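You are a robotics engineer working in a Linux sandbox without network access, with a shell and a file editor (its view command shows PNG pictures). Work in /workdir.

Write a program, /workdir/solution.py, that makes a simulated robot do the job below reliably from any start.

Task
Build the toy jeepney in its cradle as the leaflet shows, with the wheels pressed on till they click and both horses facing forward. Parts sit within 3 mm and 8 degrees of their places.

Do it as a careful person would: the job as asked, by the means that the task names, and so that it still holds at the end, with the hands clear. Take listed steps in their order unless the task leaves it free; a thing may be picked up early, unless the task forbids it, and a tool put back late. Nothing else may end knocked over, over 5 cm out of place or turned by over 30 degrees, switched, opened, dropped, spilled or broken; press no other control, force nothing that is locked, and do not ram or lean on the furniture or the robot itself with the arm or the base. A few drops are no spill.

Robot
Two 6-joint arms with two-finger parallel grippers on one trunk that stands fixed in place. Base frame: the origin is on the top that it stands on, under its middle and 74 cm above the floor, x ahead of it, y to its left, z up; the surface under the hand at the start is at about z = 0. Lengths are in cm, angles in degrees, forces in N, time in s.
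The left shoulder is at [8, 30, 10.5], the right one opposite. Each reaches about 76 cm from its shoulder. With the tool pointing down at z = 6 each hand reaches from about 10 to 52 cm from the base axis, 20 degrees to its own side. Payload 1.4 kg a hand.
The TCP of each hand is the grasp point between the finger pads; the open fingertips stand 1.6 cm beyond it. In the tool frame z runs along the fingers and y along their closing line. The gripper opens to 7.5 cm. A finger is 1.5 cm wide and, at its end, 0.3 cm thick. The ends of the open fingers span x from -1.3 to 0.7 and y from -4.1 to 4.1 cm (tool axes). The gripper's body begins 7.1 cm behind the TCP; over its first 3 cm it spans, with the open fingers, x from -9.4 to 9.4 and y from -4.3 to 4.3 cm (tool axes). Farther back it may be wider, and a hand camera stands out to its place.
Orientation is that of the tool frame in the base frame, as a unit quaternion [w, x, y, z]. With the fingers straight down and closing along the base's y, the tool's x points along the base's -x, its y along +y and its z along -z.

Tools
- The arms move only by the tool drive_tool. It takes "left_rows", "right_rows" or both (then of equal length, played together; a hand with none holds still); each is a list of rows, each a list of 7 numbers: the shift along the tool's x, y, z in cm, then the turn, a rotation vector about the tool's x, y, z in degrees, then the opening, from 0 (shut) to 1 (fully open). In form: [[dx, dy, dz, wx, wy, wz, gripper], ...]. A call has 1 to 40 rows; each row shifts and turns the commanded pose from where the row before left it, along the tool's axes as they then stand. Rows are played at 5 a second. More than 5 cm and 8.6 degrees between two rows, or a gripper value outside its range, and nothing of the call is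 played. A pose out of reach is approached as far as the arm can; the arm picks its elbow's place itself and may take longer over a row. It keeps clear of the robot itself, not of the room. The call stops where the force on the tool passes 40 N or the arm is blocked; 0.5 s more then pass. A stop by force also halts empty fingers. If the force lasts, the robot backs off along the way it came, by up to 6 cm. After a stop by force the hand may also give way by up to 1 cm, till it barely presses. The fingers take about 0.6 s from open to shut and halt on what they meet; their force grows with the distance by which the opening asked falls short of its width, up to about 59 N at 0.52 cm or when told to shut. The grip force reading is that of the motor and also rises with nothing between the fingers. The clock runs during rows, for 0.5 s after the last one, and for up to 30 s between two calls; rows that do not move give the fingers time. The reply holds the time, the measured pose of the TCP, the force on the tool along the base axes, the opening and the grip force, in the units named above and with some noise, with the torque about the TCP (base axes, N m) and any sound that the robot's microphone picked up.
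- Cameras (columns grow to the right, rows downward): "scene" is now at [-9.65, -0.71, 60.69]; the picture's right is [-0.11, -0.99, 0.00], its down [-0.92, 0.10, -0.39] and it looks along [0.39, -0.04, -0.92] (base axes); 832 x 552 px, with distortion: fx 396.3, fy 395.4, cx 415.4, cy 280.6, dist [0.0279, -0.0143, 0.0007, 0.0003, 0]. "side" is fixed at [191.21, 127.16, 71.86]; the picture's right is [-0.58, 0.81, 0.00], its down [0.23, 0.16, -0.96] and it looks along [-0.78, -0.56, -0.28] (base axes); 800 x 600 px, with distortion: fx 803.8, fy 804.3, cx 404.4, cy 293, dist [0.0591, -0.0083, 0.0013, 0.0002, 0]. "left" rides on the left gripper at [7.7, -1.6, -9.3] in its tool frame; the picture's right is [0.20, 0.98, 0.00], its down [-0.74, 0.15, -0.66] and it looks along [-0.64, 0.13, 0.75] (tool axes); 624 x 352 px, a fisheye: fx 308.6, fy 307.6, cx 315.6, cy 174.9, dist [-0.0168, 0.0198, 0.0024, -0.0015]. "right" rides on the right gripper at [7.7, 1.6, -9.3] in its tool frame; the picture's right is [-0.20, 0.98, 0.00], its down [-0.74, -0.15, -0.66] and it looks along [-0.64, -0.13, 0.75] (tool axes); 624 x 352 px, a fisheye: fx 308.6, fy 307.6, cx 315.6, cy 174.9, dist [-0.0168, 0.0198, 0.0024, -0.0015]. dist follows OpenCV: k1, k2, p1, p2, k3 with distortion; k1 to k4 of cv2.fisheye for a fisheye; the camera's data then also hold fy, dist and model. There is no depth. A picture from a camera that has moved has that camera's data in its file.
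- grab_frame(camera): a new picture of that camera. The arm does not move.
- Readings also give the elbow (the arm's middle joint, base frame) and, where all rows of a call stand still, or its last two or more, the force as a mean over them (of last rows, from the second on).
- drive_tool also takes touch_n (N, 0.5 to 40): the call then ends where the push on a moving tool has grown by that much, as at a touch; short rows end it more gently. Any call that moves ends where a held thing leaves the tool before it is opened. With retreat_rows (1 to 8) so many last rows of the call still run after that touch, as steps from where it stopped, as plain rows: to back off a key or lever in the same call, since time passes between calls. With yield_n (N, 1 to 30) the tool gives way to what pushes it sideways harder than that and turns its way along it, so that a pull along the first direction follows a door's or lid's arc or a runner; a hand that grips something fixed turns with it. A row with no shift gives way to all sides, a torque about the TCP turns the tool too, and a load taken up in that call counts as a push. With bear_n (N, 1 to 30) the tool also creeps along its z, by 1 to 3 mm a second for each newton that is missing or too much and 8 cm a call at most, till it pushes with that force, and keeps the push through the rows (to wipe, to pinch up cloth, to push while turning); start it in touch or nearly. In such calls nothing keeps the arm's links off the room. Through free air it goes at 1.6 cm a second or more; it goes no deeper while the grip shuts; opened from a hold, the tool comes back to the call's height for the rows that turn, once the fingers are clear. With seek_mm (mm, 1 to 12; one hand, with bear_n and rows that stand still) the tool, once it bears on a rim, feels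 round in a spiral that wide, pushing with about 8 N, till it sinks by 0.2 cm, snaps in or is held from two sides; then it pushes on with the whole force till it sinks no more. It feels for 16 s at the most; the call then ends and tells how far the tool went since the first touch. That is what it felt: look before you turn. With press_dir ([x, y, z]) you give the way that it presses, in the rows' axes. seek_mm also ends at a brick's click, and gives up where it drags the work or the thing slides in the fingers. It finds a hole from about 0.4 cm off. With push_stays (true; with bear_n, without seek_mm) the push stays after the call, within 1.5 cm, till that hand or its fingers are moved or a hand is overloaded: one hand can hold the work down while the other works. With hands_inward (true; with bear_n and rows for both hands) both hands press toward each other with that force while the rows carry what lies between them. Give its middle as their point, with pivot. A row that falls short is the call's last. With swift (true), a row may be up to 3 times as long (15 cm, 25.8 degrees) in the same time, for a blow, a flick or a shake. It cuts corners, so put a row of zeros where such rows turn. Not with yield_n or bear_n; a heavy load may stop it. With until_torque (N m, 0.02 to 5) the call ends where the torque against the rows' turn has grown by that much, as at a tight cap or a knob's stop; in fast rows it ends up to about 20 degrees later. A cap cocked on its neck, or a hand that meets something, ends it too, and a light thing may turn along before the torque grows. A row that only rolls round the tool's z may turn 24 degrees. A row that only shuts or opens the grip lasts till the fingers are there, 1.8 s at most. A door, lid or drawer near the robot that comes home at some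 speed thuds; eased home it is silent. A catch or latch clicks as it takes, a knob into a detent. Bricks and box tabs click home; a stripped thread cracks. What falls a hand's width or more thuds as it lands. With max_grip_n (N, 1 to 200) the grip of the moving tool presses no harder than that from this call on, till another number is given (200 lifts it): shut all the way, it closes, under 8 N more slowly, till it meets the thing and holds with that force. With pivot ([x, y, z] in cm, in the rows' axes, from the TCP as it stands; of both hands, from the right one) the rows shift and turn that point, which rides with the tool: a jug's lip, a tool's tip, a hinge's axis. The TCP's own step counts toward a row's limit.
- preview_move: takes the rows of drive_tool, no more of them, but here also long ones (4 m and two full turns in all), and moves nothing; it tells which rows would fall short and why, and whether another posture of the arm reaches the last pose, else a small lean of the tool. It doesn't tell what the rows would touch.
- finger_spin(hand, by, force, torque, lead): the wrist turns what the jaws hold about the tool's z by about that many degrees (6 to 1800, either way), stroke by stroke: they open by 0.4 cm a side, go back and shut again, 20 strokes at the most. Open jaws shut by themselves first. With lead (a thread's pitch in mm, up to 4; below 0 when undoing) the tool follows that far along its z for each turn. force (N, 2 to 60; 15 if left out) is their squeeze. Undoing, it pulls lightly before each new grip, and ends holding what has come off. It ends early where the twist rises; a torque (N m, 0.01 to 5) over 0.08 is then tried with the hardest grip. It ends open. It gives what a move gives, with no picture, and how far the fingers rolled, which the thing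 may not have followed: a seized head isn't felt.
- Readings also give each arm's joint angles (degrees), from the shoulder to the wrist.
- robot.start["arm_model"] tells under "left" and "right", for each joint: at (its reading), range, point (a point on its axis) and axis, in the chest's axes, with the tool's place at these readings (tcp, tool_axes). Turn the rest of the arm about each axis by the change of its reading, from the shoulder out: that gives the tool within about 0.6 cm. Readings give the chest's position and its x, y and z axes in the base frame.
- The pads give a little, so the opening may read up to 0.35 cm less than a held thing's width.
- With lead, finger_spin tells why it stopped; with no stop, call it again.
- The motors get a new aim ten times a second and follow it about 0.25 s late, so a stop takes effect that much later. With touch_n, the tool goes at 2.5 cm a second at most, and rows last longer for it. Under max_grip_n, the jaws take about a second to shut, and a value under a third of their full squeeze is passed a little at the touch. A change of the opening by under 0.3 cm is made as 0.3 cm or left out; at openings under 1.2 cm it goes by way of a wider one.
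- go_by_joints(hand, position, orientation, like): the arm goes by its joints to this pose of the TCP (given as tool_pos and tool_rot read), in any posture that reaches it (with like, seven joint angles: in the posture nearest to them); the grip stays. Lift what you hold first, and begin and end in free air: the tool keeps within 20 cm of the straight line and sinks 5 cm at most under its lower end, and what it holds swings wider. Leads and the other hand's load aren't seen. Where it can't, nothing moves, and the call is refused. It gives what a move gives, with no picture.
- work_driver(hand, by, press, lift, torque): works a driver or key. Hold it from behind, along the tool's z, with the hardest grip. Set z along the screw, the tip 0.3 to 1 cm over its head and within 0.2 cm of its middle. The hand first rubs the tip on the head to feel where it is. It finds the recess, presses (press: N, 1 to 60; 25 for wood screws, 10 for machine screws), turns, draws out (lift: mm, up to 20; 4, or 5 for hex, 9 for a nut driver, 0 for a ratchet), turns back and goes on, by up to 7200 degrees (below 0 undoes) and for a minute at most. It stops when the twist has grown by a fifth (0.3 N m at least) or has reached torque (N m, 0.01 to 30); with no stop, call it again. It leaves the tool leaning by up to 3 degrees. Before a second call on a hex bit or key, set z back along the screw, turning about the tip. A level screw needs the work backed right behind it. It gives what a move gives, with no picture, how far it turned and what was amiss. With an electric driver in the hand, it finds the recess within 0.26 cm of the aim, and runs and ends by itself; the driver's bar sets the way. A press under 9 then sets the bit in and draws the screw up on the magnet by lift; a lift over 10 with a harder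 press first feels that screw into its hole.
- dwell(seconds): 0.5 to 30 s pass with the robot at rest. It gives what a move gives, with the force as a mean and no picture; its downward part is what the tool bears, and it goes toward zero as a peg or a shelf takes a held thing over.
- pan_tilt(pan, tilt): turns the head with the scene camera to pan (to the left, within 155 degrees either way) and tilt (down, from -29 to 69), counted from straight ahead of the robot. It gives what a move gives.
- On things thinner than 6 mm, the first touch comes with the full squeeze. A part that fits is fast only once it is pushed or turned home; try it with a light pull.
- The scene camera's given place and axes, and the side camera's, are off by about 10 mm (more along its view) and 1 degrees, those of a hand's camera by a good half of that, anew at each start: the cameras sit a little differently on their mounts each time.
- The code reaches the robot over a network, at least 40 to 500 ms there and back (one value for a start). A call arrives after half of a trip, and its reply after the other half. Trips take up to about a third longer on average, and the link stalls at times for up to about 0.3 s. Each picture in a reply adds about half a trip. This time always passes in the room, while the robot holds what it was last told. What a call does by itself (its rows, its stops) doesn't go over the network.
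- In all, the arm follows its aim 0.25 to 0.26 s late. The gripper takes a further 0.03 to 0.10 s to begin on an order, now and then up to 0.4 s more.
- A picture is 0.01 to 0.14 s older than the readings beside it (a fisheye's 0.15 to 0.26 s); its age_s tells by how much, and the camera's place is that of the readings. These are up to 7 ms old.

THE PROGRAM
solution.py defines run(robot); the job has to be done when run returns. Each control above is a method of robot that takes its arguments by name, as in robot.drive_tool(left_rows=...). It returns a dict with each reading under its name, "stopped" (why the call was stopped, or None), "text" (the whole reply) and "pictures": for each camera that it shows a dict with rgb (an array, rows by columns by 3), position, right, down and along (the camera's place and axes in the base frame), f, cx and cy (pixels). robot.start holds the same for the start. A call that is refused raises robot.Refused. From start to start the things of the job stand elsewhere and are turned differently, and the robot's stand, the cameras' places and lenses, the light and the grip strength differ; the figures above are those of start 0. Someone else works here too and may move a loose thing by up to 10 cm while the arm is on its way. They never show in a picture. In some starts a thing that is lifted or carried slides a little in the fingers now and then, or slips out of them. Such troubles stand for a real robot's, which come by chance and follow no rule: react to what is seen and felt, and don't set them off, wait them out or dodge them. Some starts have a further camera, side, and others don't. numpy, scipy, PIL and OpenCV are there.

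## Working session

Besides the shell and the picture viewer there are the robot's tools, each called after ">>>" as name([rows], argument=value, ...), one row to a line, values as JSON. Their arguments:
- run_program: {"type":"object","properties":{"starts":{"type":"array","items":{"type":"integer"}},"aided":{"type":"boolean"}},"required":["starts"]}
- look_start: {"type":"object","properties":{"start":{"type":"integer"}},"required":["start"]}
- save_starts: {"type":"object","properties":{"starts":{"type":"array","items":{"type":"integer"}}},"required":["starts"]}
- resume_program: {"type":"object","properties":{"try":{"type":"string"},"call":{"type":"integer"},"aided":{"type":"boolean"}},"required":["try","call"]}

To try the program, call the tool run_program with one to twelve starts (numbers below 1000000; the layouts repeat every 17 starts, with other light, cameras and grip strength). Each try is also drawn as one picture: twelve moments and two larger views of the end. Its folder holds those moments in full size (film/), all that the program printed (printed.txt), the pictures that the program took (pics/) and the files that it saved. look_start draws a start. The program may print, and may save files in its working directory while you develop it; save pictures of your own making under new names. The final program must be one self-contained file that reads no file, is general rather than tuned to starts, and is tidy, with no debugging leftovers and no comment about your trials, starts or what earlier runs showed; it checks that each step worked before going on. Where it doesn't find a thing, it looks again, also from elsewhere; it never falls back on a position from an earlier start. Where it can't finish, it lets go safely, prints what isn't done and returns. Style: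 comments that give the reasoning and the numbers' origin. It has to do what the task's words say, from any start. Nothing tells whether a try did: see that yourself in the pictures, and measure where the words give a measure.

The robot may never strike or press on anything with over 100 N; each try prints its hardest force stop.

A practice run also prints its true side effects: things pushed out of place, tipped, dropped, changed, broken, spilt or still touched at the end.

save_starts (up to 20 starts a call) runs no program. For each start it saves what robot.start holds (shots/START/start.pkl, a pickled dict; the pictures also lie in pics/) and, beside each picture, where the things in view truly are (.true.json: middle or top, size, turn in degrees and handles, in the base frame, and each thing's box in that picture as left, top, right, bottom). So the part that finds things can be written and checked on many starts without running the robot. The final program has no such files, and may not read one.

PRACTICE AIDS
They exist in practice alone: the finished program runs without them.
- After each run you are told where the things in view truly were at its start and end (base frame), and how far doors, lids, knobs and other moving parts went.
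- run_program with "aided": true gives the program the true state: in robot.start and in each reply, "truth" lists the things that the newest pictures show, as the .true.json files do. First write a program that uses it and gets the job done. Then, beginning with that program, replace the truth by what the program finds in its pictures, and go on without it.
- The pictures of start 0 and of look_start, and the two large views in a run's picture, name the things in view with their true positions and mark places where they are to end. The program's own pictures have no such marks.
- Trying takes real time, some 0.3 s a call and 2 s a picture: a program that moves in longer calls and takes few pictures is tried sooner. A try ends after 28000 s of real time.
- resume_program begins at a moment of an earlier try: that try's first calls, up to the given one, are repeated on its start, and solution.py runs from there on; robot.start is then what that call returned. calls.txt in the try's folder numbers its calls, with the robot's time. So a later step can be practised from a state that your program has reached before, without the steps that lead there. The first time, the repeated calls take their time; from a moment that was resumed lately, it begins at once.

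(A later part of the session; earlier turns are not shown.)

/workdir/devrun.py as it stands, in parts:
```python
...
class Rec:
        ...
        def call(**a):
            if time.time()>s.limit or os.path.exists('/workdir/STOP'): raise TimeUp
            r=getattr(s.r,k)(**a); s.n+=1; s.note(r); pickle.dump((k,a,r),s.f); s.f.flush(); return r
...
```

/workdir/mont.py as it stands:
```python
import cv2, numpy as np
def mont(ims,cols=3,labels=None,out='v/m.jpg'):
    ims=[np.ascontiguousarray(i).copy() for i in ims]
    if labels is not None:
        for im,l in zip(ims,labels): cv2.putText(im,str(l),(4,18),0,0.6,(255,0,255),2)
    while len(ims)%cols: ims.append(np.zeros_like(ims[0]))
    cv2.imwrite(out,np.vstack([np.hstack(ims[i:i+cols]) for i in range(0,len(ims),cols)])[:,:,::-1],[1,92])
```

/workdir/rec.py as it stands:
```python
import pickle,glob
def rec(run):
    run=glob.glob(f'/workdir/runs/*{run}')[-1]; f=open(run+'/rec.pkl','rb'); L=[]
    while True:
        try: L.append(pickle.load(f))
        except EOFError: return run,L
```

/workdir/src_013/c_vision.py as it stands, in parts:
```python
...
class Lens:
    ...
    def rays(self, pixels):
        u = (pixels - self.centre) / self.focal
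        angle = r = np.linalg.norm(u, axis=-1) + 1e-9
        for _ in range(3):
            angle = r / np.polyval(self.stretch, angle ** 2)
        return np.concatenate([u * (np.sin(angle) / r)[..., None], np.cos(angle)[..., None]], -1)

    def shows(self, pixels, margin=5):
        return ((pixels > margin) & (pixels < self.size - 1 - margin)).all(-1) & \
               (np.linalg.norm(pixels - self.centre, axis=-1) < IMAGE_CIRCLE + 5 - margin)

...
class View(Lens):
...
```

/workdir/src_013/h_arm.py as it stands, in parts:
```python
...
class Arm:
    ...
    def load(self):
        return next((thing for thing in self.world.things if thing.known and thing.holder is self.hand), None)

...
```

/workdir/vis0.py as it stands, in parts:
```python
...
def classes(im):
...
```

```bash
cd /workdir; cat src/c_vision.py
```

```text
# ----------------------------------------------------------------------------------------------
# Pictures. A thing's pose is found by laying the edges of its shape on those in a hand camera's
# picture. A "scene" is a list of (shape, pose in the camera's frame), the thing sought first.
# ----------------------------------------------------------------------------------------------
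QUARTER_TURN = np.array([[0.0, 1], [-1, 0]])
IMAGE_CIRCLE = 325      # px; the fisheye's picture is black outside this radius
TABLE_TINT = np.array([0.91, 1, 0.92])


def ramp(x, zero, one):
    return np.clip((x - zero) / (one - zero), 0, 1)


def colour_classes(image):
    """How well each pixel suits each colour class, for a picture with the table at 200."""
    hue, sat, val = cv2.split(cv2.cvtColor(cv2.GaussianBlur(image, (0, 0), 0.6) + 4, cv2.COLOR_RGB2HSV))

    def near(centre, inner, outer):
        return ramp(np.abs((hue - centre + 180) % 360 - 180), outer, inner)
    dark = ramp(val, 135, 85) * ramp(sat * val, 32, 18)
    classes = {TABLE: near(120, 45, 70) * ramp(sat, 0.5, 0.35) * ramp(val, 45, 90),
               BLACK: dark, FINGER: dark, LIGHT: 1 - dark, ANY: np.full_like(val, 0.5),
               CHROME: 0.25 + 0.45 * ramp(val, 60, 130) * ramp(sat, 0.5, 0.25),
               WOOD: near(34, 7, 16) * ramp(sat, 0.22, 0.38) * ramp(val, 25, 50) * ramp(sat, 0.95, 0.75),
               RED: near(2, 12, 22) * ramp(sat, 0.25, 0.45) * ramp(val, 25, 50),
               YELLOW: near(44, 9, 16) * ramp(sat, 0.3, 0.55) * ramp(val, 35, 70),
               BLUE: near(222, 20, 35) * ramp(sat, 0.15, 0.35) * ramp(val, 15, 35),
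               GREEN: near(140, 20, 35) * ramp(sat, 0.3, 0.48) * ramp(val, 15, 35),
               PAPER: near(25, 35, 55) * ramp(sat, 0.36, 0.26) * ramp(val, 85, 120)}
    # The sign is yellow, but its face pales under the lamps. Blurred edges of wood give such stripes too.
    pale = near(49, 7, 14) * ramp(sat, 0.1, 0.16) * ramp(val, 150, 200)
    classes[CREAM] = np.maximum(classes[YELLOW], cv2.morphologyEx(pale, cv2.MORPH_OPEN, np.ones((3, 3))))
    return (255 * np.stack([classes[c] for c in sorted(classes)], -1)).astype(np.uint8)


class Lens:
    def __init__(self, picture):
        self.size = np.array(picture["rgb"].shape[1::-1])
        self.focal, self.centre = np.array([picture["f"], picture["fy"]]), np.array([picture["cx"], picture["cy"]])
        self.stretch = np.r_[np.asarray(picture["dist"])[::-1], 1]

    def project(self, P):
        r = np.hypot(P[..., 0], P[..., 1]) + 1e-9
        angle = np.arctan2(r, P[..., 2])
        return (angle * np.polyval(self.stretch, angle ** 2) / r)[..., None] * P[..., :2] * self.focal + self.centre

    def rays(self, pixels):
        u = (pixels - self.centre) / self.focal
        angle = r = np.linalg.norm(u, axis=-1) + 1e-9
        for _ in range(3):
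            angle = r / np.polyval(self.stretch, angle ** 2)
        return np.concatenate([u * (np.sin(angle) / r)[..., None], np.cos(angle)[..., None]], -1)

    def shows(self, pixels, margin=5):
        return ((pixels > margin) & (pixels < self.size - 1 - margin)).all(-1) & \
               (np.linalg.norm(pixels - self.centre, axis=-1) < IMAGE_CIRCLE + 5 - margin)

    def flow(self, T, P):
        """How the pixels of a body's points P move with a small step of its pose T."""
        seen = apply(T, P)
        shifts = np.stack([self.project(seen + 1e-3 * axis) - self.project(seen) for axis in T[:3, :3].T], -1) * 1e3
        return np.concatenate([shifts, np.cross(P[:, None], shifts)], -1)


class View(Lens):
    def __init__(self, picture):
        super().__init__(picture)
        # Exposure and colour cast vary; the lit part of the pale green table sets them right.
        image = picture["rgb"].astype(np.float32)
        spots = cv2.GaussianBlur(image, (0, 0), 2)[::4, ::4].reshape(-1, 3)
        red, green, blue = spots.T
        table = spots[(green > 1.01 * np.maximum(red, blue)) & (green < 1.3 * red) & (green > 70)]
        if len(table) > 100:
            lit = np.median(table[table[:, 1] >= np.percentile(table[:, 1], 60)], axis=0)
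            image *= (200 / lit[1] * np.clip(TABLE_TINT * lit[1] / lit, 0.9, 1.1)).astype(np.float32)
        self.image = image
        self.classes = {0: colour_classes(self.image)}

    def suits(self, pixels, colours, blur=0):
        if blur not in self.classes:
            self.classes[blur] = cv2.blur(self.classes[0], (2 * blur + 1, 2 * blur + 1))
        x, y = np.moveaxis(np.clip(pixels + 0.5, 0, self.size - 1).astype(int), -1, 0)
        return self.classes[blur][y, x, colours] / np.float32(255)

    def colours(self, pixels):
        return cv2.remap(self.image, pixels.astype(np.float32), None, cv2.INTER_LINEAR,
                         borderMode=cv2.BORDER_REPLICATE)


def cast(scene, rays):
    """For each ray: distance, index in the scene, colour class and normal of what it meets."""
    n = len(rays)
    depth, who, colour, normal = np.full(n, 1e3), np.full(n, -1), np.full(n, TABLE), np.zeros((n, 3))
    for index, (shape, T) in enumerate(scene):
        centre = apply(T, shape.centre)
        along = rays @ centre
        i = np.flatnonzero((centre @ centre - along ** 2 < shape.radius ** 2) & (along > -shape.radius))
        if len(i):
            d, face = shape.cast(inv(T)[:3, 3], rays[i] @ T[:3, :3])
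            nearer = d < depth[i]
            i, face = i[nearer], face[nearer]
            depth[i], who[i], colour[i] = d[nearer], index, shape.colour[face]
            normal[i] = shape.normal[face] @ T[:3, :3].T
    return depth, who, colour, normal


class Edges:
    """Points on the edges of a scene's first thing that should show, about `gap` pixels apart."""

    def __init__(self, lens, scene, gap, most=400):
        shape, T = scene[0]
        facing = shape.normal @ inv(T)[:3, 3] > shape.offset
        one, other = facing[shape.face1], facing[shape.face2]
        shown = np.where(shape.smooth, one != other, one | other)
        A, B = apply(T, shape.a[shown]), apply(T, shape.b[shown])
        ends = np.r_[0, np.cumsum(np.linalg.norm(unit(A) - unit(B), axis=1) * lens.focal[0])]
        gap = max(gap, ends[-1] / (3 * most))
        marks = np.arange(gap / 2, ends[-1], gap)
        k = np.searchsorted(ends, marks) - 1
        P = A[k] + (B - A)[k] * ((marks - ends[k]) / np.diff(ends)[k])[:, None]
        pixels = lens.project(P)
        normal = unit(lens.project(P + 0.01 * unit(B - A)[k]) - pixels) @ QUARTER_TURN
        keep = lens.shows(pixels) & (P[:, 2] > 1)
        P, pixels, normal = P[keep], pixels[keep], normal[keep]

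        # Rays just either side tell whether an edge is hidden, and which colours meet at it.
        def beside(offset):
            hits = cast(scene, lens.rays(np.vstack([pixels - offset * normal, pixels + offset * normal])))
            return (h.reshape(2, len(pixels), *h.shape[1:]) for h in hits)
        depth, who, colour, face = beside(0.7)
        distance = np.linalg.norm(P, axis=1)
        slack = 0.2 + distance / 200
        own = (who == 0) & (np.abs(depth - distance) < slack)
        step = (colour[0] != colour[1]) | ((face[0] * face[1]).sum(1) < 0.8) | (np.ptp(depth, axis=0) > 2 * slack)
        keep = own.any(0) & (depth.min(0) > distance - slack) & step
        self.points, pixels, normal, colour = apply(inv(T), P[keep]), pixels[keep], normal[keep], colour[:, keep]

        # Creases may not show at all, thin stripes blur and chrome takes any colour: they count less.
        _, _, farther, _ = beside(2.5)
        self.plain = colour[0] != colour[1]
        broad = (farther == colour).all(0) & ~np.isin(colour, (CHROME, ANY)).any(0)
        self.trust = np.where(self.plain, np.where(broad, 1, 0.35), 0.12)
        self.length = self.trust.sum() * gap
        colour[(colour == TABLE) & (colour[::-1] == FINGER)] = LIGHT    # the room may be behind a finger
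        self.pixels, self.normal, self.colour = pixels, normal, colour
        self.flow = lens.flow(T, self.points)
        self.across = np.einsum("na,nak->nk", self.normal, self.flow)

    def doubt(self, cov):
        """How far (px) the edges may be off for this covariance of the pose."""
        return np.sqrt(np.einsum("nak,kl,nal->", self.flow, cov, self.flow) / len(self.flow))

    def find(self, view, reach):
        """For each point, the offset (px) and quality (0..1) of the best edge within `reach`."""
        offsets = np.arange(-reach - 1.5, reach + 1.6, 0.5)
        line = self.pixels[:, None] + offsets[:, None] * self.normal[:, None]
        profile = sum(view.colours(line + side * (self.normal @ QUARTER_TURN)[:, None]) for side in (-1.5, 0, 1.5)) / 3
        change = profile[:, 4:] - profile[:, :-4] + profile[:, 3:-1] - profile[:, 1:-3]
        strength = np.linalg.norm(change, axis=2) / 1.5
        before, here, after = strength[:, :-2], strength[:, 1:-1], strength[:, 2:]
        offsets, line = offsets[3:-3], line[:, 3:-3]
        peak = offsets + 0.25 * (before - after) / np.minimum(before - 2 * here + after, -1e-6)
        quality = ((here >= before) & (here > after)) / (1 + ((10 + 0.06 * profile[:, 3:-3].mean(2)) / (here + 1e-6)) ** 2)

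        # The right colours have to lie on the right sides, and black is darker than all else.
        (aa, ab), (ba, bb) = [[view.suits(line + side * self.normal[:, None], colour[:, None])
                               for side in (-2, 2)] for colour in self.colour]
        quality *= (0.1 + np.sqrt(aa * bb)) * np.where(aa - ab + bb - ba < -0.1, 0.1, 1)
        dark = np.isin(self.colour, (BLACK, FINGER)).astype(int)
        quality *= np.where((dark[0] - dark[1])[:, None] * change[:, 1:-1].sum(2) < 0, 0.1, 1)
        best = np.arange(len(line)), (quality * np.exp(-(offsets / reach) ** 2)).argmax(1)
        return np.clip(peak[best], -reach, reach), quality[best]


def presence(view, scene):
    """The share of the first thing's pixels that look more like it than like what is behind it.
    This needs no sharp edges. It is a half if too little shows to tell, or only chrome."""
    shape, T = scene[0]
    P = apply(T, shape.centre + (shape.hi.max(0) - shape.centre) * np.random.default_rng(0).uniform(-0.9, 0.9, (400, 3)))
    P = P[view.shows(view.project(P)) & (P[:, 2] > 1)]
    (_, who, own, _), behind = cast(scene, unit(P)), cast(scene[1:], unit(P))[2]
    use = (who == 0) & (own != behind) & ~np.isin(own, (CHROME, ANY))
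    if use.sum() < 60:
        return 0.5
    pixels = view.project(P[use])
    return np.mean(view.suits(pixels, own[use]) > np.maximum(view.suits(pixels, behind[use]) - 0.1, 0.3))


def lettering(view, T):
    """How well the face of a sign at T shows its word upright, and how well upside down.
    The word is 4.4 by 0.65 cm and is compared at 20 px a cm."""
    ink = cv2.putText(np.zeros((60, 400), np.uint8), "PALENGKE", (8, 52), cv2.FONT_HERSHEY_SIMPLEX, 2, 255, 8)
    x, y, w, h = cv2.boundingRect(ink)
    word = np.pad(cv2.resize(ink[y:y + h, x:x + w], (88, 13), interpolation=cv2.INTER_AREA), 3)
    word, face = cv2.GaussianBlur(word.astype(np.float32), (0, 0), 1.2), np.sign(inv(T)[0, 3])
    grid = np.stack(np.meshgrid(face * np.arange(-52, 53), np.arange(40, 11, -1)), -1) / 20
    dark = -view.colours(view.project(apply(T, np.insert(grid, 0, 0.33 * face, axis=2))))[..., 1]
    return [cv2.matchTemplate(np.rot90(dark, k).copy(), word, cv2.TM_CCOEFF_NORMED).max() for k in (0, 2)]


def rough_step(view, scene, cov, rng):
    """Searches within `cov` for the step that best brings the colours to their sides of the edges.
    Gives the step, its merit (0..1) and the width (px) of the edges that were used."""
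    edges = Edges(view, scene, 3, most=130)
    use = edges.plain
    if use.sum() < 6:
        return np.zeros(6), 0, 0
    pixels, normal, flow, (inner, outer) = edges.pixels[use], edges.normal[use], edges.flow[use], edges.colour[:, use]
    blur = int(np.clip(min(edges.doubt(cov) / 3, pixels.std(0).mean() / 5), 1, 5))
    mean, spread, stiffness = np.zeros(6), 2 * cov, np.linalg.inv(cov)
    for count in (400, 150, 150, 150, 150):
        steps = np.vstack([mean, mean + rng.standard_normal((count, 6)) @ np.linalg.cholesky(spread).T])
        moved = pixels + (steps @ flow.reshape(-1, 6).T).reshape(len(steps), -1, 2)
        merit = (view.suits(moved - (blur + 0.5) * normal, inner, blur) *
                 view.suits(moved + (blur + 0.5) * normal, outer, blur)) @ edges.trust[use] / edges.trust[use].sum()
        best = steps[np.argsort(0.001 * ((steps @ stiffness) * steps).sum(1) - merit)[:20]]
        mean, spread = best.mean(0), 0.8 * np.cov(best.T) + 0.2 * spread
    return best[0], merit.max(), blur


class Match:
    """The pose of a scene's first thing, which is expected there within the covariance `cov`."""
    LEAST = 10          # edge points needed to say anything
    EDGE_ERROR = 0.6    # px; neighbouring points share their errors, so at most 40 count in full

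    def __init__(self, view, scene, cov):
        (shape, start), others = scene[0], scene[1:]
        self.pose, self.score, self.length = start, 0, 0
        edges = Edges(view, scene, 3)
        if len(edges.pixels) < self.LEAST:
            return
        doubt, rng, scale = edges.doubt(cov), np.random.default_rng(0), 1
        if edges.length < 15 + 4 * doubt:       # a scrap of a thing fits in too many places
            return
        while doubt * scale > 2.5:
            step, _, blur = rough_step(view, [(shape, self.pose)] + others, cov * scale ** 2, rng)
            self.pose, scale = self.pose @ twist(step), min(scale / 3, 1.5 * blur / doubt)

        # Rounded edges and errors of the shapes come to about 0.5 mm, which is a pixel at 14 cm.
        stiffness = np.linalg.inv(cov)
        coarse = np.clip(14 / np.median(np.linalg.norm(apply(start, edges.points), axis=1)), 1, 2)
        for reach in coarse * np.array((5, 3.5, 2.5) if doubt > 1.2 else (3.5, 2.5)):
            if self.pose is not start:
                edges = Edges(view, [(shape, self.pose)] + others, 3)
            if len(edges.pixels) < self.LEAST:
                return
            offset, quality = edges.find(view, reach)
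            weight = quality * np.sqrt(edges.trust)
            weight *= min(1, 40 / (weight.sum() + 1e-9)) / (coarse * self.EDGE_ERROR) ** 2
            so_far, step = untwist(inv(start) @ self.pose), np.zeros(6)
            for _ in range(5):
                robust = weight / (1 + (3 * (offset - edges.across @ step) / reach) ** 2) ** 2
                self.info = (edges.across.T * robust) @ edges.across
                step = np.linalg.solve(self.info + stiffness, edges.across.T @ (robust * offset) - stiffness @ so_far)
            self.pose = self.pose @ twist(step)
        fits = quality * np.exp(-((offset - edges.across @ step) / coarse) ** 2 / 2)
        self.step = untwist(inv(start) @ self.pose)
        self.surprise = np.sqrt(self.step @ stiffness @ self.step)      # in standard deviations
        self.score = np.average(fits, weights=edges.trust)
        self.length = edges.length

    @property
    def evidence(self):
        """Edges that are laid anywhere on a busy picture score up to about 0.25."""
        return (self.score - 0.25) * np.sqrt(self.length)
```

```bash
cd /workdir; export OMP_NUM_THREADS=1; cat > t43.py <<'E'
from load import *
from rec import rec
import sys
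ims=[]
for r in sys.argv[1:]:
    run,L=rec(r); G=[x[2]['pictures']['left'] for x in L if x[0]=='grab_frame'][:8]
    for k in (4,5,6):
        v=View(G[k]); ims.append(G[k]['rgb'])
    for k in (4,5,6):
        v=View(G[k]); c=v.classes[0]; ims.append(np.dstack([c[...,PAPER],c[...,TABLE],c[...,CHROME]]).astype(np.uint8))
ims=[cv2.resize(i,None,fx=.7,fy=.7) for i in ims]
cv2.imwrite('v/m.jpg',np.vstack([np.hstack(ims[i:i+3]) for i in range(0,len(ims),3)])[...,::-1])
E
python t43.py 013_start34 013_start42
```

```text
Traceback (most recent call last):
  File "/workdir/t43.py", line 6, in <module>
    run,L=rec(r); G=[x[2]['pictures']['left'] for x in L if x[0]=='grab_frame'][:8]
                     ~~~~~~~~~~~~~~~~^^^^^^^^
KeyError: 'left'
```

View /workdir/v/m.jpg

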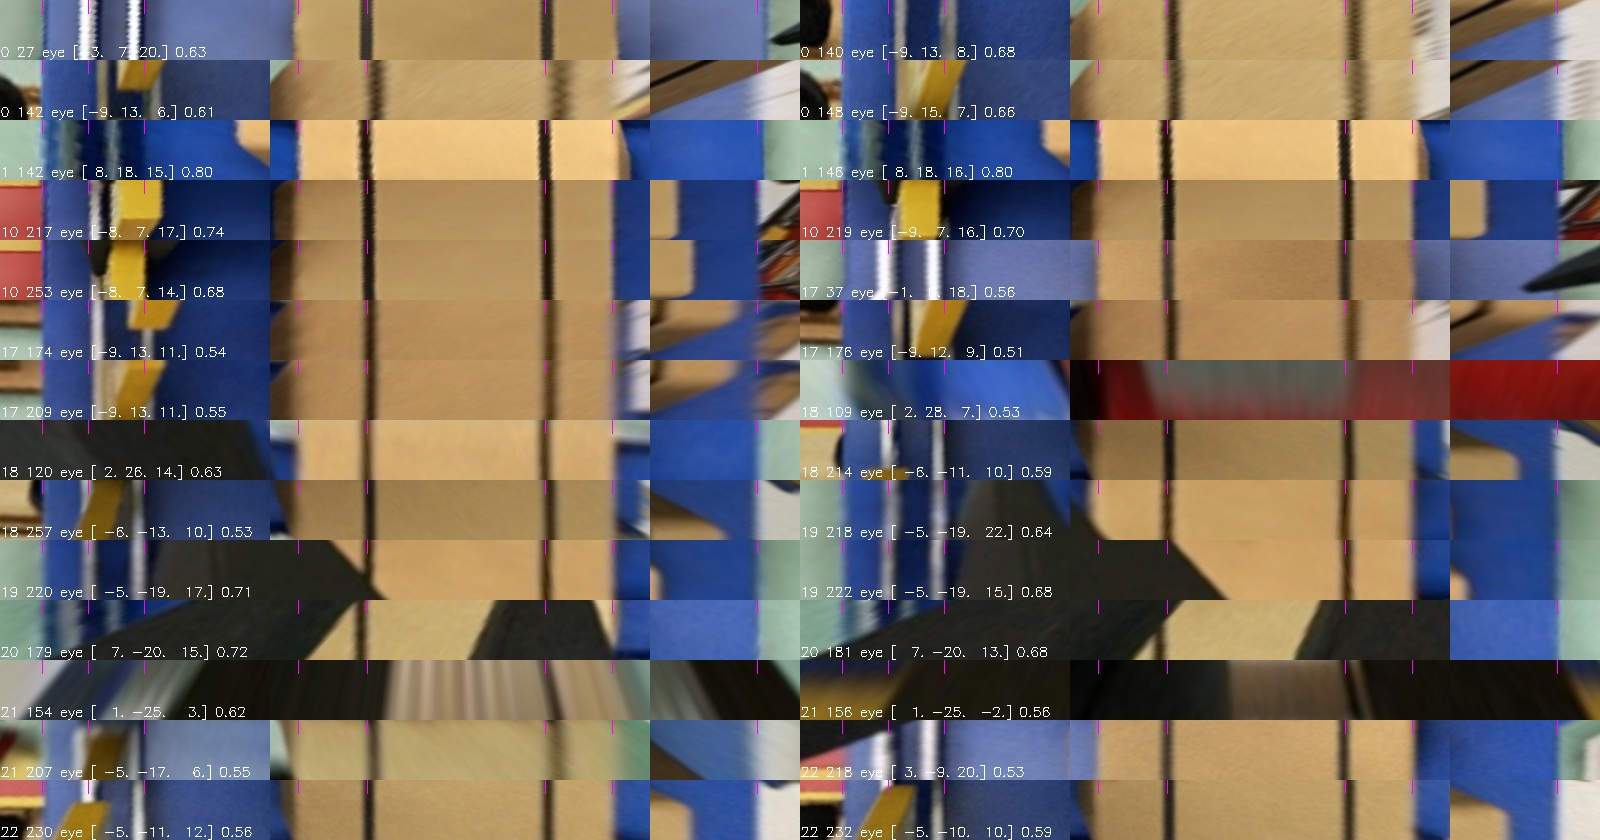

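```bash
cd /workdir; export OMP_NUM_THREADS=1; sed -i "s/G=\[x\[2\]\['pictures'\]\['left'\] for x in L if x\[0\]=='grab_frame'\]\[:8\]/G=[x[2]['pictures']['left'] for x in L[:19] if x[0]=='grab_frame']/" t43.py; python t43.py 013_start34 013_start42
```

```text
(no output)
```

View /workdir/v/m.jpg

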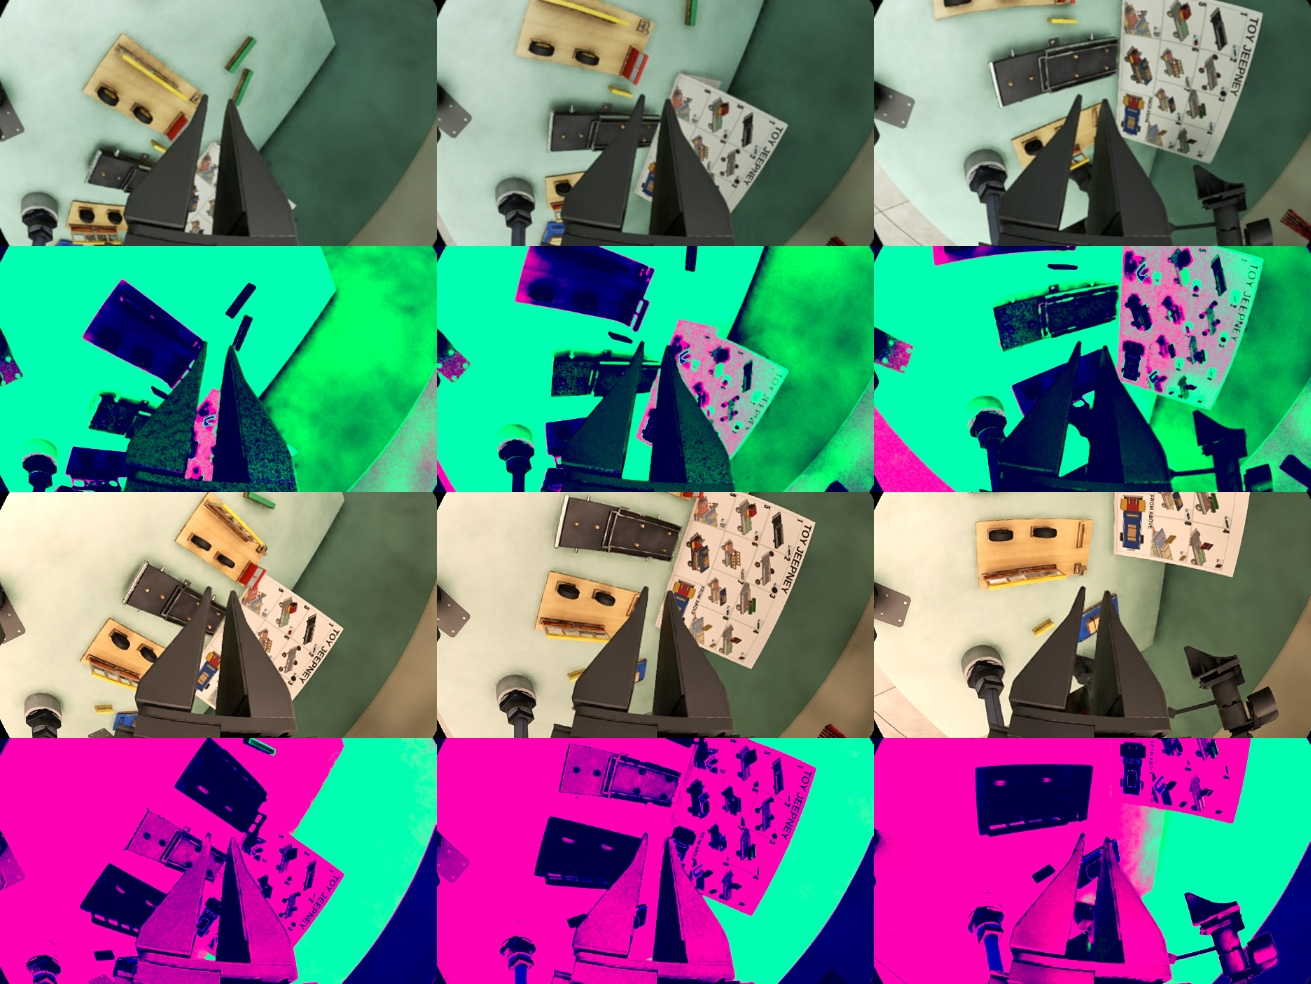

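```bash
cd /workdir; export OMP_NUM_THREADS=1; cat > t44.py <<'E'
from load import *
from rec import rec
import sys,glob
out={}
for d in sorted(glob.glob('runs/01[123]_start*')):
    run,L=rec(d.split('/')[1]); P=[(h,p) for x in L if x[0] in('grab_frame','start') for h,p in x[2]['pictures'].items() if h in('left','right')]
    keep=[]
    for h in('left','right'):
        Q=[p for hh,p in P if hh==h]; Q=Q[:9]+Q[9::max(1,len(Q)//8)]
        keep+=[(h,{**p,'rgb':cv2.imencode('.png',cv2.resize(p['rgb'],None,fx=.25,fy=.25,interpolation=cv2.INTER_AREA))[1]}) for p in Q]
    out[d[5:]]=keep
pickle.dump(out,open('wb.pkl','wb'))
E
python t44.py; ls -la wb.pkl; cat > t45.py <<'E'
from load import *
D=pickle.load(open('wb.pkl','rb'))
rows=[]
for k,P in D.items():
    L=[cv2.imdecode(p['rgb'],1) for h,p in P if h=='left']; R=[cv2.imdecode(p['rgb'],1) for h,p in P if h=='right']
    im=np.hstack([L[0],L[5],R[0]]); cv2.putText(im,k[-2:],(2,14),0,.5,(255,0,255),2); rows.append(im)
cv2.imwrite('v/m.jpg',np.vstack([np.hstack(rows[i:i+3]) for i in range(0,36,3)])[...,::-1])
E
python t45.py
```

```text
-rw-r--r-- 1 agent agent 19600121 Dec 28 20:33 wb.pkl
```

View /workdir/v/m.jpg

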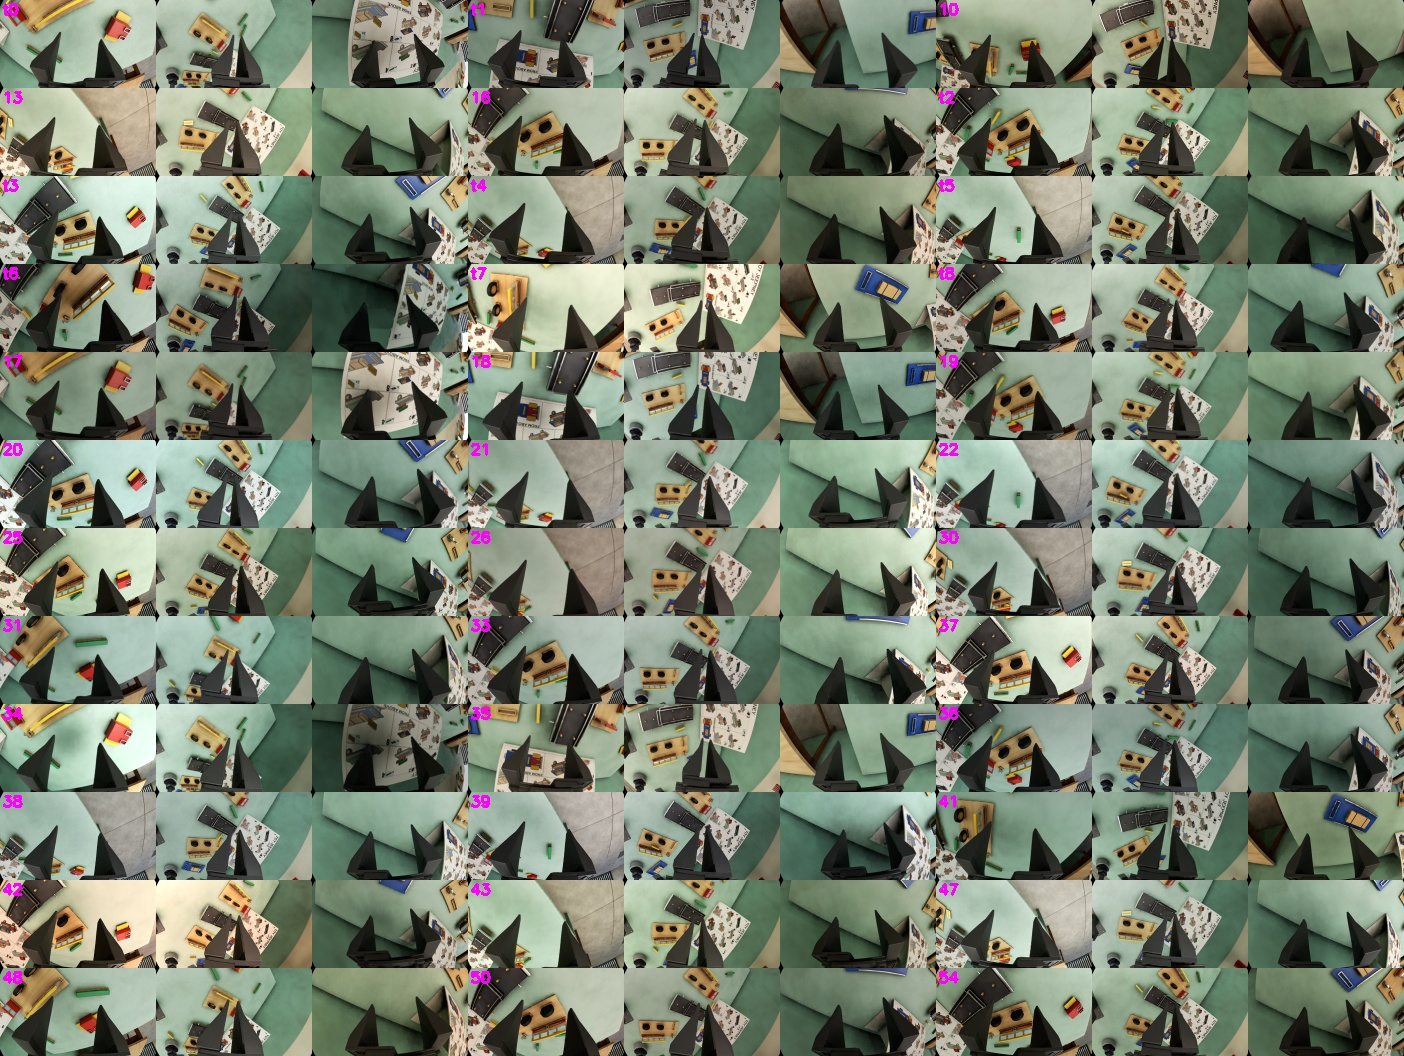

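```bash
cd /workdir; export OMP_NUM_THREADS=1; cat > t46.py <<'E'
from load import *
D=pickle.load(open('wb.pkl','rb'))
for k,P in D.items():
  s=k[-2:]
  for hand in('left','right'):
    F=[];T=[]
    for h,p in P:
        if h!=hand: continue
        im=cv2.imdecode(p['rgb'],1).astype(float); L=Lens({**p,'rgb':np.zeros((352,624,3))})
        px=np.stack(np.meshgrid(np.arange(156)*4+1.5,np.arange(88)*4+1.5),-1); rays=L.rays(px)@np.array([p['right'],p['down'],p['along']])
        hit=np.array(p['position'])+rays*(p['position'][2]/np.maximum(-rays[...,2:],1e-3))
        disc=(np.linalg.norm(hit[...,:2]-(25,15),axis=2)<30)&L.shows(px)
        c=im[disc]
        if len(c)>2500 and p['position'][2]>25:
            c=c[np.ptp(c,axis=1)<.3*c.max(1)]; t=np.median(c[c[:,1]>np.percentile(c[:,1],50)],axis=0); T.append([t[0]/t[1],t[2]/t[1],t[1]])
        c=im[60:,35:120].reshape(-1,3); c=c[(c.max(1)<110)&(c.min(1)>25)&(np.ptp(c,axis=1)<.25*c.max(1))]
        f=np.median(c/c[:,1:2],axis=0); F.append([f[0],f[2]])
    F=np.array(F);T=np.array(T)
    if hand=='left': print(s,hand[0],'table',np.median(T,0),np.std(T,0),'finger',np.median(F,0),F.std(0),'ratio',np.median(T,0)[:2]/np.median(F,0))
E
python t46.py
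```

```text
t0 l table [  0.91   0.9  192.5 ] [0.01 0.   8.31] finger [1.02 0.87] [0.03 0.03] ratio [0.89 1.03]
t1 l table [  0.91   0.9  155.  ] [0.01 0.01 9.63] finger [1.03 0.9 ] [0.06 0.04] ratio [0.88 1.  ]
10 l table [  0.95   0.84 184.  ] [0.01 0.01 8.38] finger [1.04 0.83] [0.13 0.04] ratio [0.91 1.02]
13 l table [  0.96   0.86 212.  ] [0.01 0.   5.53] finger [1.1  0.84] [0.02 0.01] ratio [0.87 1.02]
16 l table [  0.94   0.89 198.5 ] [0.01 0.01 6.95] finger [1.07 0.85] [0.04 0.04] ratio [0.89 1.04]
t2 l table [  0.9    0.87 203.5 ] [0.01 0.   6.72] finger [1.02 0.86] [0.04 0.02] ratio [0.88 1.01]
t3 l table [  0.9    0.93 218.5 ] [0.01 0.   8.89] finger [0.96 0.89] [0.05 0.03] ratio [0.94 1.04]
t4 l table [  0.91   0.88 185.5 ] [ 0.01  0.01 12.61] finger [1.05 0.87] [0.03 0.02] ratio [0.87 1.  ]
t5 l table [  0.91   0.89 191.5 ] [0.01 0.01 7.68] finger [1.02 0.88] [0.02 0.02] ratio [0.89 1.01]
t6 l table [  0.89   0.9  168.5 ] [0.01 0.01 4.06] finger [1.03 0.94] [0.02 0.04] ratio [0.87 0.96]
t7 l table [  0.99   0.87 229.5 ] [0.01 0.   5.62] finger [1.1  0.86] [0.04 0.02] ratio [0.9  1.01]
t8 l table [  0.92   0.9  194.5 ] [0.01 0.   9.88] finger [1.03 0.9 ] [0.06 0.03] ratio [0.89 1.  ]
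17 l table [  0.89   0.87 168.  ] [0.01 0.01 8.62] finger [1.06 0.89] [0.07 0.03] ratio [0.85 0.98]
18 l table [  0.9    0.92 190.  ] [0.02 0.01 9.85] finger [1.   0.91] [0.04 0.03] ratio [0.9  1.01]
19 l table [  0.9    0.88 195.5 ] [0.01 0.01 9.57] finger [1.03 0.87] [0.05 0.03] ratio [0.87 1.02]
20 l table [  0.85   0.94 204.5 ] [0.01 0.   7.77] finger [0.92 0.96] [0.05 0.04] ratio [0.92 0.98]
21 l table [  0.9    0.91 176.5 ] [0.01 0.   7.76] finger [1.02 0.92] [0.03 0.03] ratio [0.89 0.99]
22 l table [  0.86   0.92 207.  ] [ 0.01  0.   10.62] finger [0.97 0.97] [0.02 0.03] ratio [0.9  0.95]
25 l table [  0.92   0.87 185.5 ] [0.01 0.01 4.75] finger [1.03 0.85] [0.11 0.03] ratio [0.9  1.02]
26 l table [  0.96   0.89 167.  ] [0.01 0.   3.99] finger [1.12 0.9 ] [0.03 0.02] ratio [0.85 0.99]
30 l table [  0.9    0.91 188.  ] [0.01 0.   8.5 ] finger [1.   0.94] [0.03 0.03] ratio [0.89 0.97]
31 l table [  0.87   0.93 198.5 ] [0.01 0.   5.19] finger [0.95 0.95] [0.03 0.03] ratio [0.91 0.99]
33 l table [  0.91   0.93 168.5 ] [0.01 0.01 5.62] finger [1.01 0.93] [0.12 0.07] ratio [0.9 1. ]
37 l table [  0.92   0.9  197.  ] [0.01 0.01 7.36] finger [1.05 0.96] [0.02 0.03] ratio [0.88 0.94]
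34 l table [  0.9    0.92 218.  ] [0.01 0.   8.29] finger [0.96 0.89] [0.04 0.03] ratio [0.94 1.03]
35 l table [  0.92   0.86 184.  ] [0.01 0.01 8.29] finger [1.06 0.87] [0.01 0.03] ratio [0.87 0.99]
36 l table [  0.87   0.93 161.  ] [0.01 0.01 5.71] finger [0.95 0.98] [0.03 0.03] ratio [0.91 0.94]
38 l table [  0.88   0.93 185.  ] [0.01 0.   6.39] finger [0.97 0.96] [0.04 0.04] ratio [0.9  0.97]
39 l table [  0.91   0.94 191.5 ] [0.01 0.01 7.55] finger [1.   0.98] [0.02 0.04] ratio [0.91 0.96]
41 l table [  0.84   0.87 168.  ] [0.01 0.01 8.18] finger [0.97 0.88] [0.02 0.02] ratio [0.86 1.  ]
42 l table [  1.06   0.86 223.5 ] [0.   0.   9.08] finger [1.07 0.84] [0.08 0.11] ratio [0.98 1.02]
43 l table [  0.9    0.85 199.  ] [0.01 0.01 8.64] finger [1.03 0.83] [0.02 0.02] ratio [0.88 1.02]
47 l table [  0.92   0.93 197.5 ] [0.01 0.   8.44] finger [0.99 0.93] [0.03 0.03] ratio [0.93 1.  ]
48 l table [  0.9   0.9 191.5] [0.01 0.   7.16] finger [1.   0.86] [0.03 0.04] ratio [0.9  1.04]
50 l table [  0.94   0.88 172.  ] [0.01 0.   9.26] finger [1.08 0.88] [0.04 0.03] ratio [0.88 1.  ]
54 l table [  0.88   0.85 172.5 ] [0.01 0.   3.69] finger [1.07 0.87] [0.02 0.02] ratio [0.82 0.98]
```

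```bash
cd /workdir; cat > ev.sh <<'E'
grep -E "MOVE|SETBACK|CHECKP|   drag|NOWAY|stopped in|END|Error" $(ls -d runs/*$1)/log.txt | sed -E 's/ +/ /g; s/grip (-?[0-9.]+ ){3}\|/g/; s/CHECKPOINT/CK/; s/ call.*//; s/ [0-9.]+m / /' | awk '/^CK/{printf "[%s]",$2; next}{print}' | cut -c1-150
E
for k in 36 54 50; do echo == $k; bash ev.sh 013_start$k; done
```

```text
== 36
[0] 21 52.2 MOVE wheel left cost 0.5 g -127.3 127.3 0.0 skew 0 0 0 to chassis
[1] 40 90.8 MOVE bench left cost 5.7 g -177.3 0.0 31.3 skew 0 0 0 to table
 55 134.8 MOVE wheel left cost 3.2 g -127.3 127.3 -0.0 skew 0 0 0 to chassis
 57 139.7 SETBACK out of reach
 57 139.7 MOVE wheel left cost 9.4 g -111.1 119.3 46.0 skew 0 0 0 to left board
 81 202.3 MOVE wheel left cost 4.9 g 119.3 -119.3 -15.7 skew 0 0 0 to chassis
 158 318.5 SETBACK the wheel does not go into its place
 158 318.5 MOVE wheel left cost 6.3 g 120.4 -122.0 -20.7 skew 120 -122 -21 to left board
 172 369.7 MOVE wheel left cost 8.5 g -119.3 119.3 -15.7 skew 0 0 0 to chassis
[2] 192 427.2 MOVE wheel left cost 0.5 g -127.3 127.3 -0.0 skew 0 0 0 to chassis
[3] 213 466.8 MOVE wheel left cost 1.2 g -127.3 127.3 0.0 skew 0 0 0 to chassis
[4] 232 498.7 MOVE bench left cost 1.5 g -179.3 0.0 15.7 skew 0 0 0 to chassis
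[5] 253 537.8 drag 76.35 17.46 3.10 -7.53 -2.70 0.00 0.45 -0.45 3.11 0.07 2.37 -1.21
 265 581.2 MOVE bench left cost 16.1 g 0.0 130.0 -0.0 skew 34 -0 29 to table
 282 644.1 MOVE bench left cost 1.7 g 0.0 160.0 -0.0 skew 0 0 0 to chassis
[6] 303 682.1 MOVE windscreen left cost 2.4 g -116.4 -116.4 -20.5 skew 0 0 0 to chassis
 305 689.1 SETBACK out of reach
 305 689.1 MOVE windscreen left cost 4.6 g -110.4 -110.4 -29.6 skew 0 0 0 to chassis
[7] 325 723.5 drag 78.04 36.27 4.80 -8.89 1.42 0.00 -3.09 -1.65 4.80 -0.85 -2.30 1.33
 336 760.8 MOVE bonnet left cost 9.3 g -0.0 -140.0 -0.0 skew -3 -0 4 to table
 351 791.8 MOVE bonnet left cost 0.5 g 0.0 160.0 0.0 skew 0 0 0 to chassis
[8] 372 834.9 MOVE panel left cost 0.5 g 0.0 160.0 0.0 skew 0 0 0 to chassis
[9] 393 874.4 MOVE panel left cost 0.7 g 0.0 160.0 0.0 skew 0 0 0 to chassis
 421 930.6 SETBACK the panel does not sit right
 421 930.6 MOVE panel left cost 1.1 g 0.0 160.0 0.0 skew 0 0 0 to chassis
 431 950.3 SETBACK the panel sits in the fingers otherwise than planned
 431 950.3 MOVE panel left cost 6.5 g 1.0 177.4 -1.9 skew 1 177 -2 to right board
 486 1056.1 SETBACK the panel does not go into its place
 486 1056.1 MOVE panel left cost 6.6 g -0.3 169.6 -0.4 skew -0 170 -0 to right board
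END real 4802.664047002792 cpu 373.754651838
== 54
[0] 21 44.7 MOVE wheel left cost 0.6 g -119.3 119.3 -15.7 skew 0 0 0 to chassis
[1] 41 74.7 MOVE windscreen left cost 9.7 g 0.0 150.0 0.0 skew 0 0 0 to right board
 112 172.9 SETBACK the windscreen does not go into its place
 112 172.9 MOVE windscreen left cost 8.4 g -0.4 148.2 0.3 skew -0 148 0 to right board
 172 256.2 SETBACK the windscreen does not go into its place
 172 256.2 MOVE windscreen left cost 8.3 g -0.6 148.7 0.4 skew -1 149 0 to right board
 236 345.8 SETBACK the windscreen does not go into its place
 236 345.8 MOVE windscreen left cost 8.3 g -0.5 148.8 0.5 skew -1 149 0 to right board
 297 430.7 SETBACK the windscreen does not go into its place
 297 430.7 MOVE windscreen left cost 8.6 g -0.5 147.9 0.5 skew -0 148 0 to right board
 356 516.9 SETBACK the windscreen does not go into its place
 356 516.9 MOVE windscreen left cost 8.0 g -0.5 150.1 0.4 skew -0 150 0 to right board
 415 602.9 SETBACK the windscreen does not go into its place
 415 602.9 MOVE windscreen left cost 8.4 g -0.4 148.4 0.5 skew -0 148 0 to right board
 477 693.7 SETBACK the windscreen does not go into its place
 477 693.7 MOVE windscreen left cost 8.5 g -0.4 148.2 0.5 skew -0 148 1 to right board
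 539 781.4 SETBACK the windscreen does not go into its place
 539 781.4 MOVE windscreen left cost 8.5 g -0.4 148.1 0.5 skew -0 148 1 to right board
END real 4804.475589752197 cpu 245.39038743
== 50
[0] 18 19.0 MOVE wheel left cost 0.6 g -119.3 119.3 -15.7 skew 0 0 0 to chassis
[1] 41 74.6 MOVE wheel left cost 4.6 g -122.0 122.0 10.7 skew 0 0 0 to chassis
 67 110.2 SETBACK out of reach
 67 110.2 MOVE wheel left cost 2.8 g -111.1 116.4 -40.4 skew 0 0 0 to chassis
NOWAY left [ -8.19 40.13 75.78 45.51 -27.79 -55.52] [ -9.85 54.85 40.49 76.85 -18.16 -55.79] clear [0.31 0.87] room [20.67 8.91] 
 152 229.3 SETBACK the wheel does not go into its place
 152 229.3 MOVE wheel left cost 5.2 g -110.4 115.7 -38.2 skew -110 116 -38 to chassis
 212 307.4 l rows 5 lag 0.00 0.00 0.00 | 0.0 0.0 0.0 F 4 0 0 w 4.23 stopped in row 5 (left hand): the force on the tool passed its limit at 40 N (the 
[2] 225 323.9 MOVE wheel left cost 0.5 g -127.3 127.3 0.0 skew 0 0 0 to chassis
[3] 244 356.4 MOVE wheel left cost 1.2 g -127.3 127.3 0.0 skew 0 0 0 to chassis
[4] 289 420.1 MOVE bench left cost 6.3 g -179.3 0.0 15.7 skew -16 0 3 to chassis
 300 436.7 SETBACK the bench sits in the fingers otherwise than planned
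 300 436.7 MOVE bench left cost 6.4 g 179.2 -0.0 -16.8 skew 179 -0 -17 to table
 306 469.3 MOVE bench left cost 2.6 g -179.3 0.0 15.7 skew 0 0 0 to chassis
[5] 359 540.8 drag 79.19 28.11 2.59 -6.39 6.34 0.00 -0.71 -2.17 2.60 -1.24 1.71 -0.85
 365 558.6 SETBACK the bench is not where it was
 370 569.8 drag 79.49 25.57 2.50 -6.38 6.35 0.00 -0.59 -4.58 2.53 -1.56 1.62 -0.94
 385 610.8 MOVE bench left cost 12.0 g -163.1 0.0 76.1 skew 8 0 6 to table
 404 656.3 MOVE bench left cost 1.7 g -177.3 0.0 31.3 skew 0 0 0 to chassis
[6] 457 731.6 MOVE windscreen left cost 2.3 g -116.4 -116.4 -20.5 skew 0 0 0 to chassis
 530 826.6 SETBACK the windscreen does not go into its place
 530 826.6 MOVE windscreen left cost 4.3 g -117.1 -116.4 -16.1 skew -117 -116 -16 to chassis
[7] 576 882.5 MOVE bonnet left cost 8.2 g 0.0 130.0 0.0 skew 0 0 0 to chassis
[8] 601 925.1 MOVE panel left cost 0.5 g 0.0 160.0 0.0 skew 0 0 0 to chassis
[9] 624 966.1 MOVE panel left cost 1.1 g 0.0 160.0 0.0 skew 0 0 0 to chassis
END real 4812.253169059753 cpu 237.409831088
```

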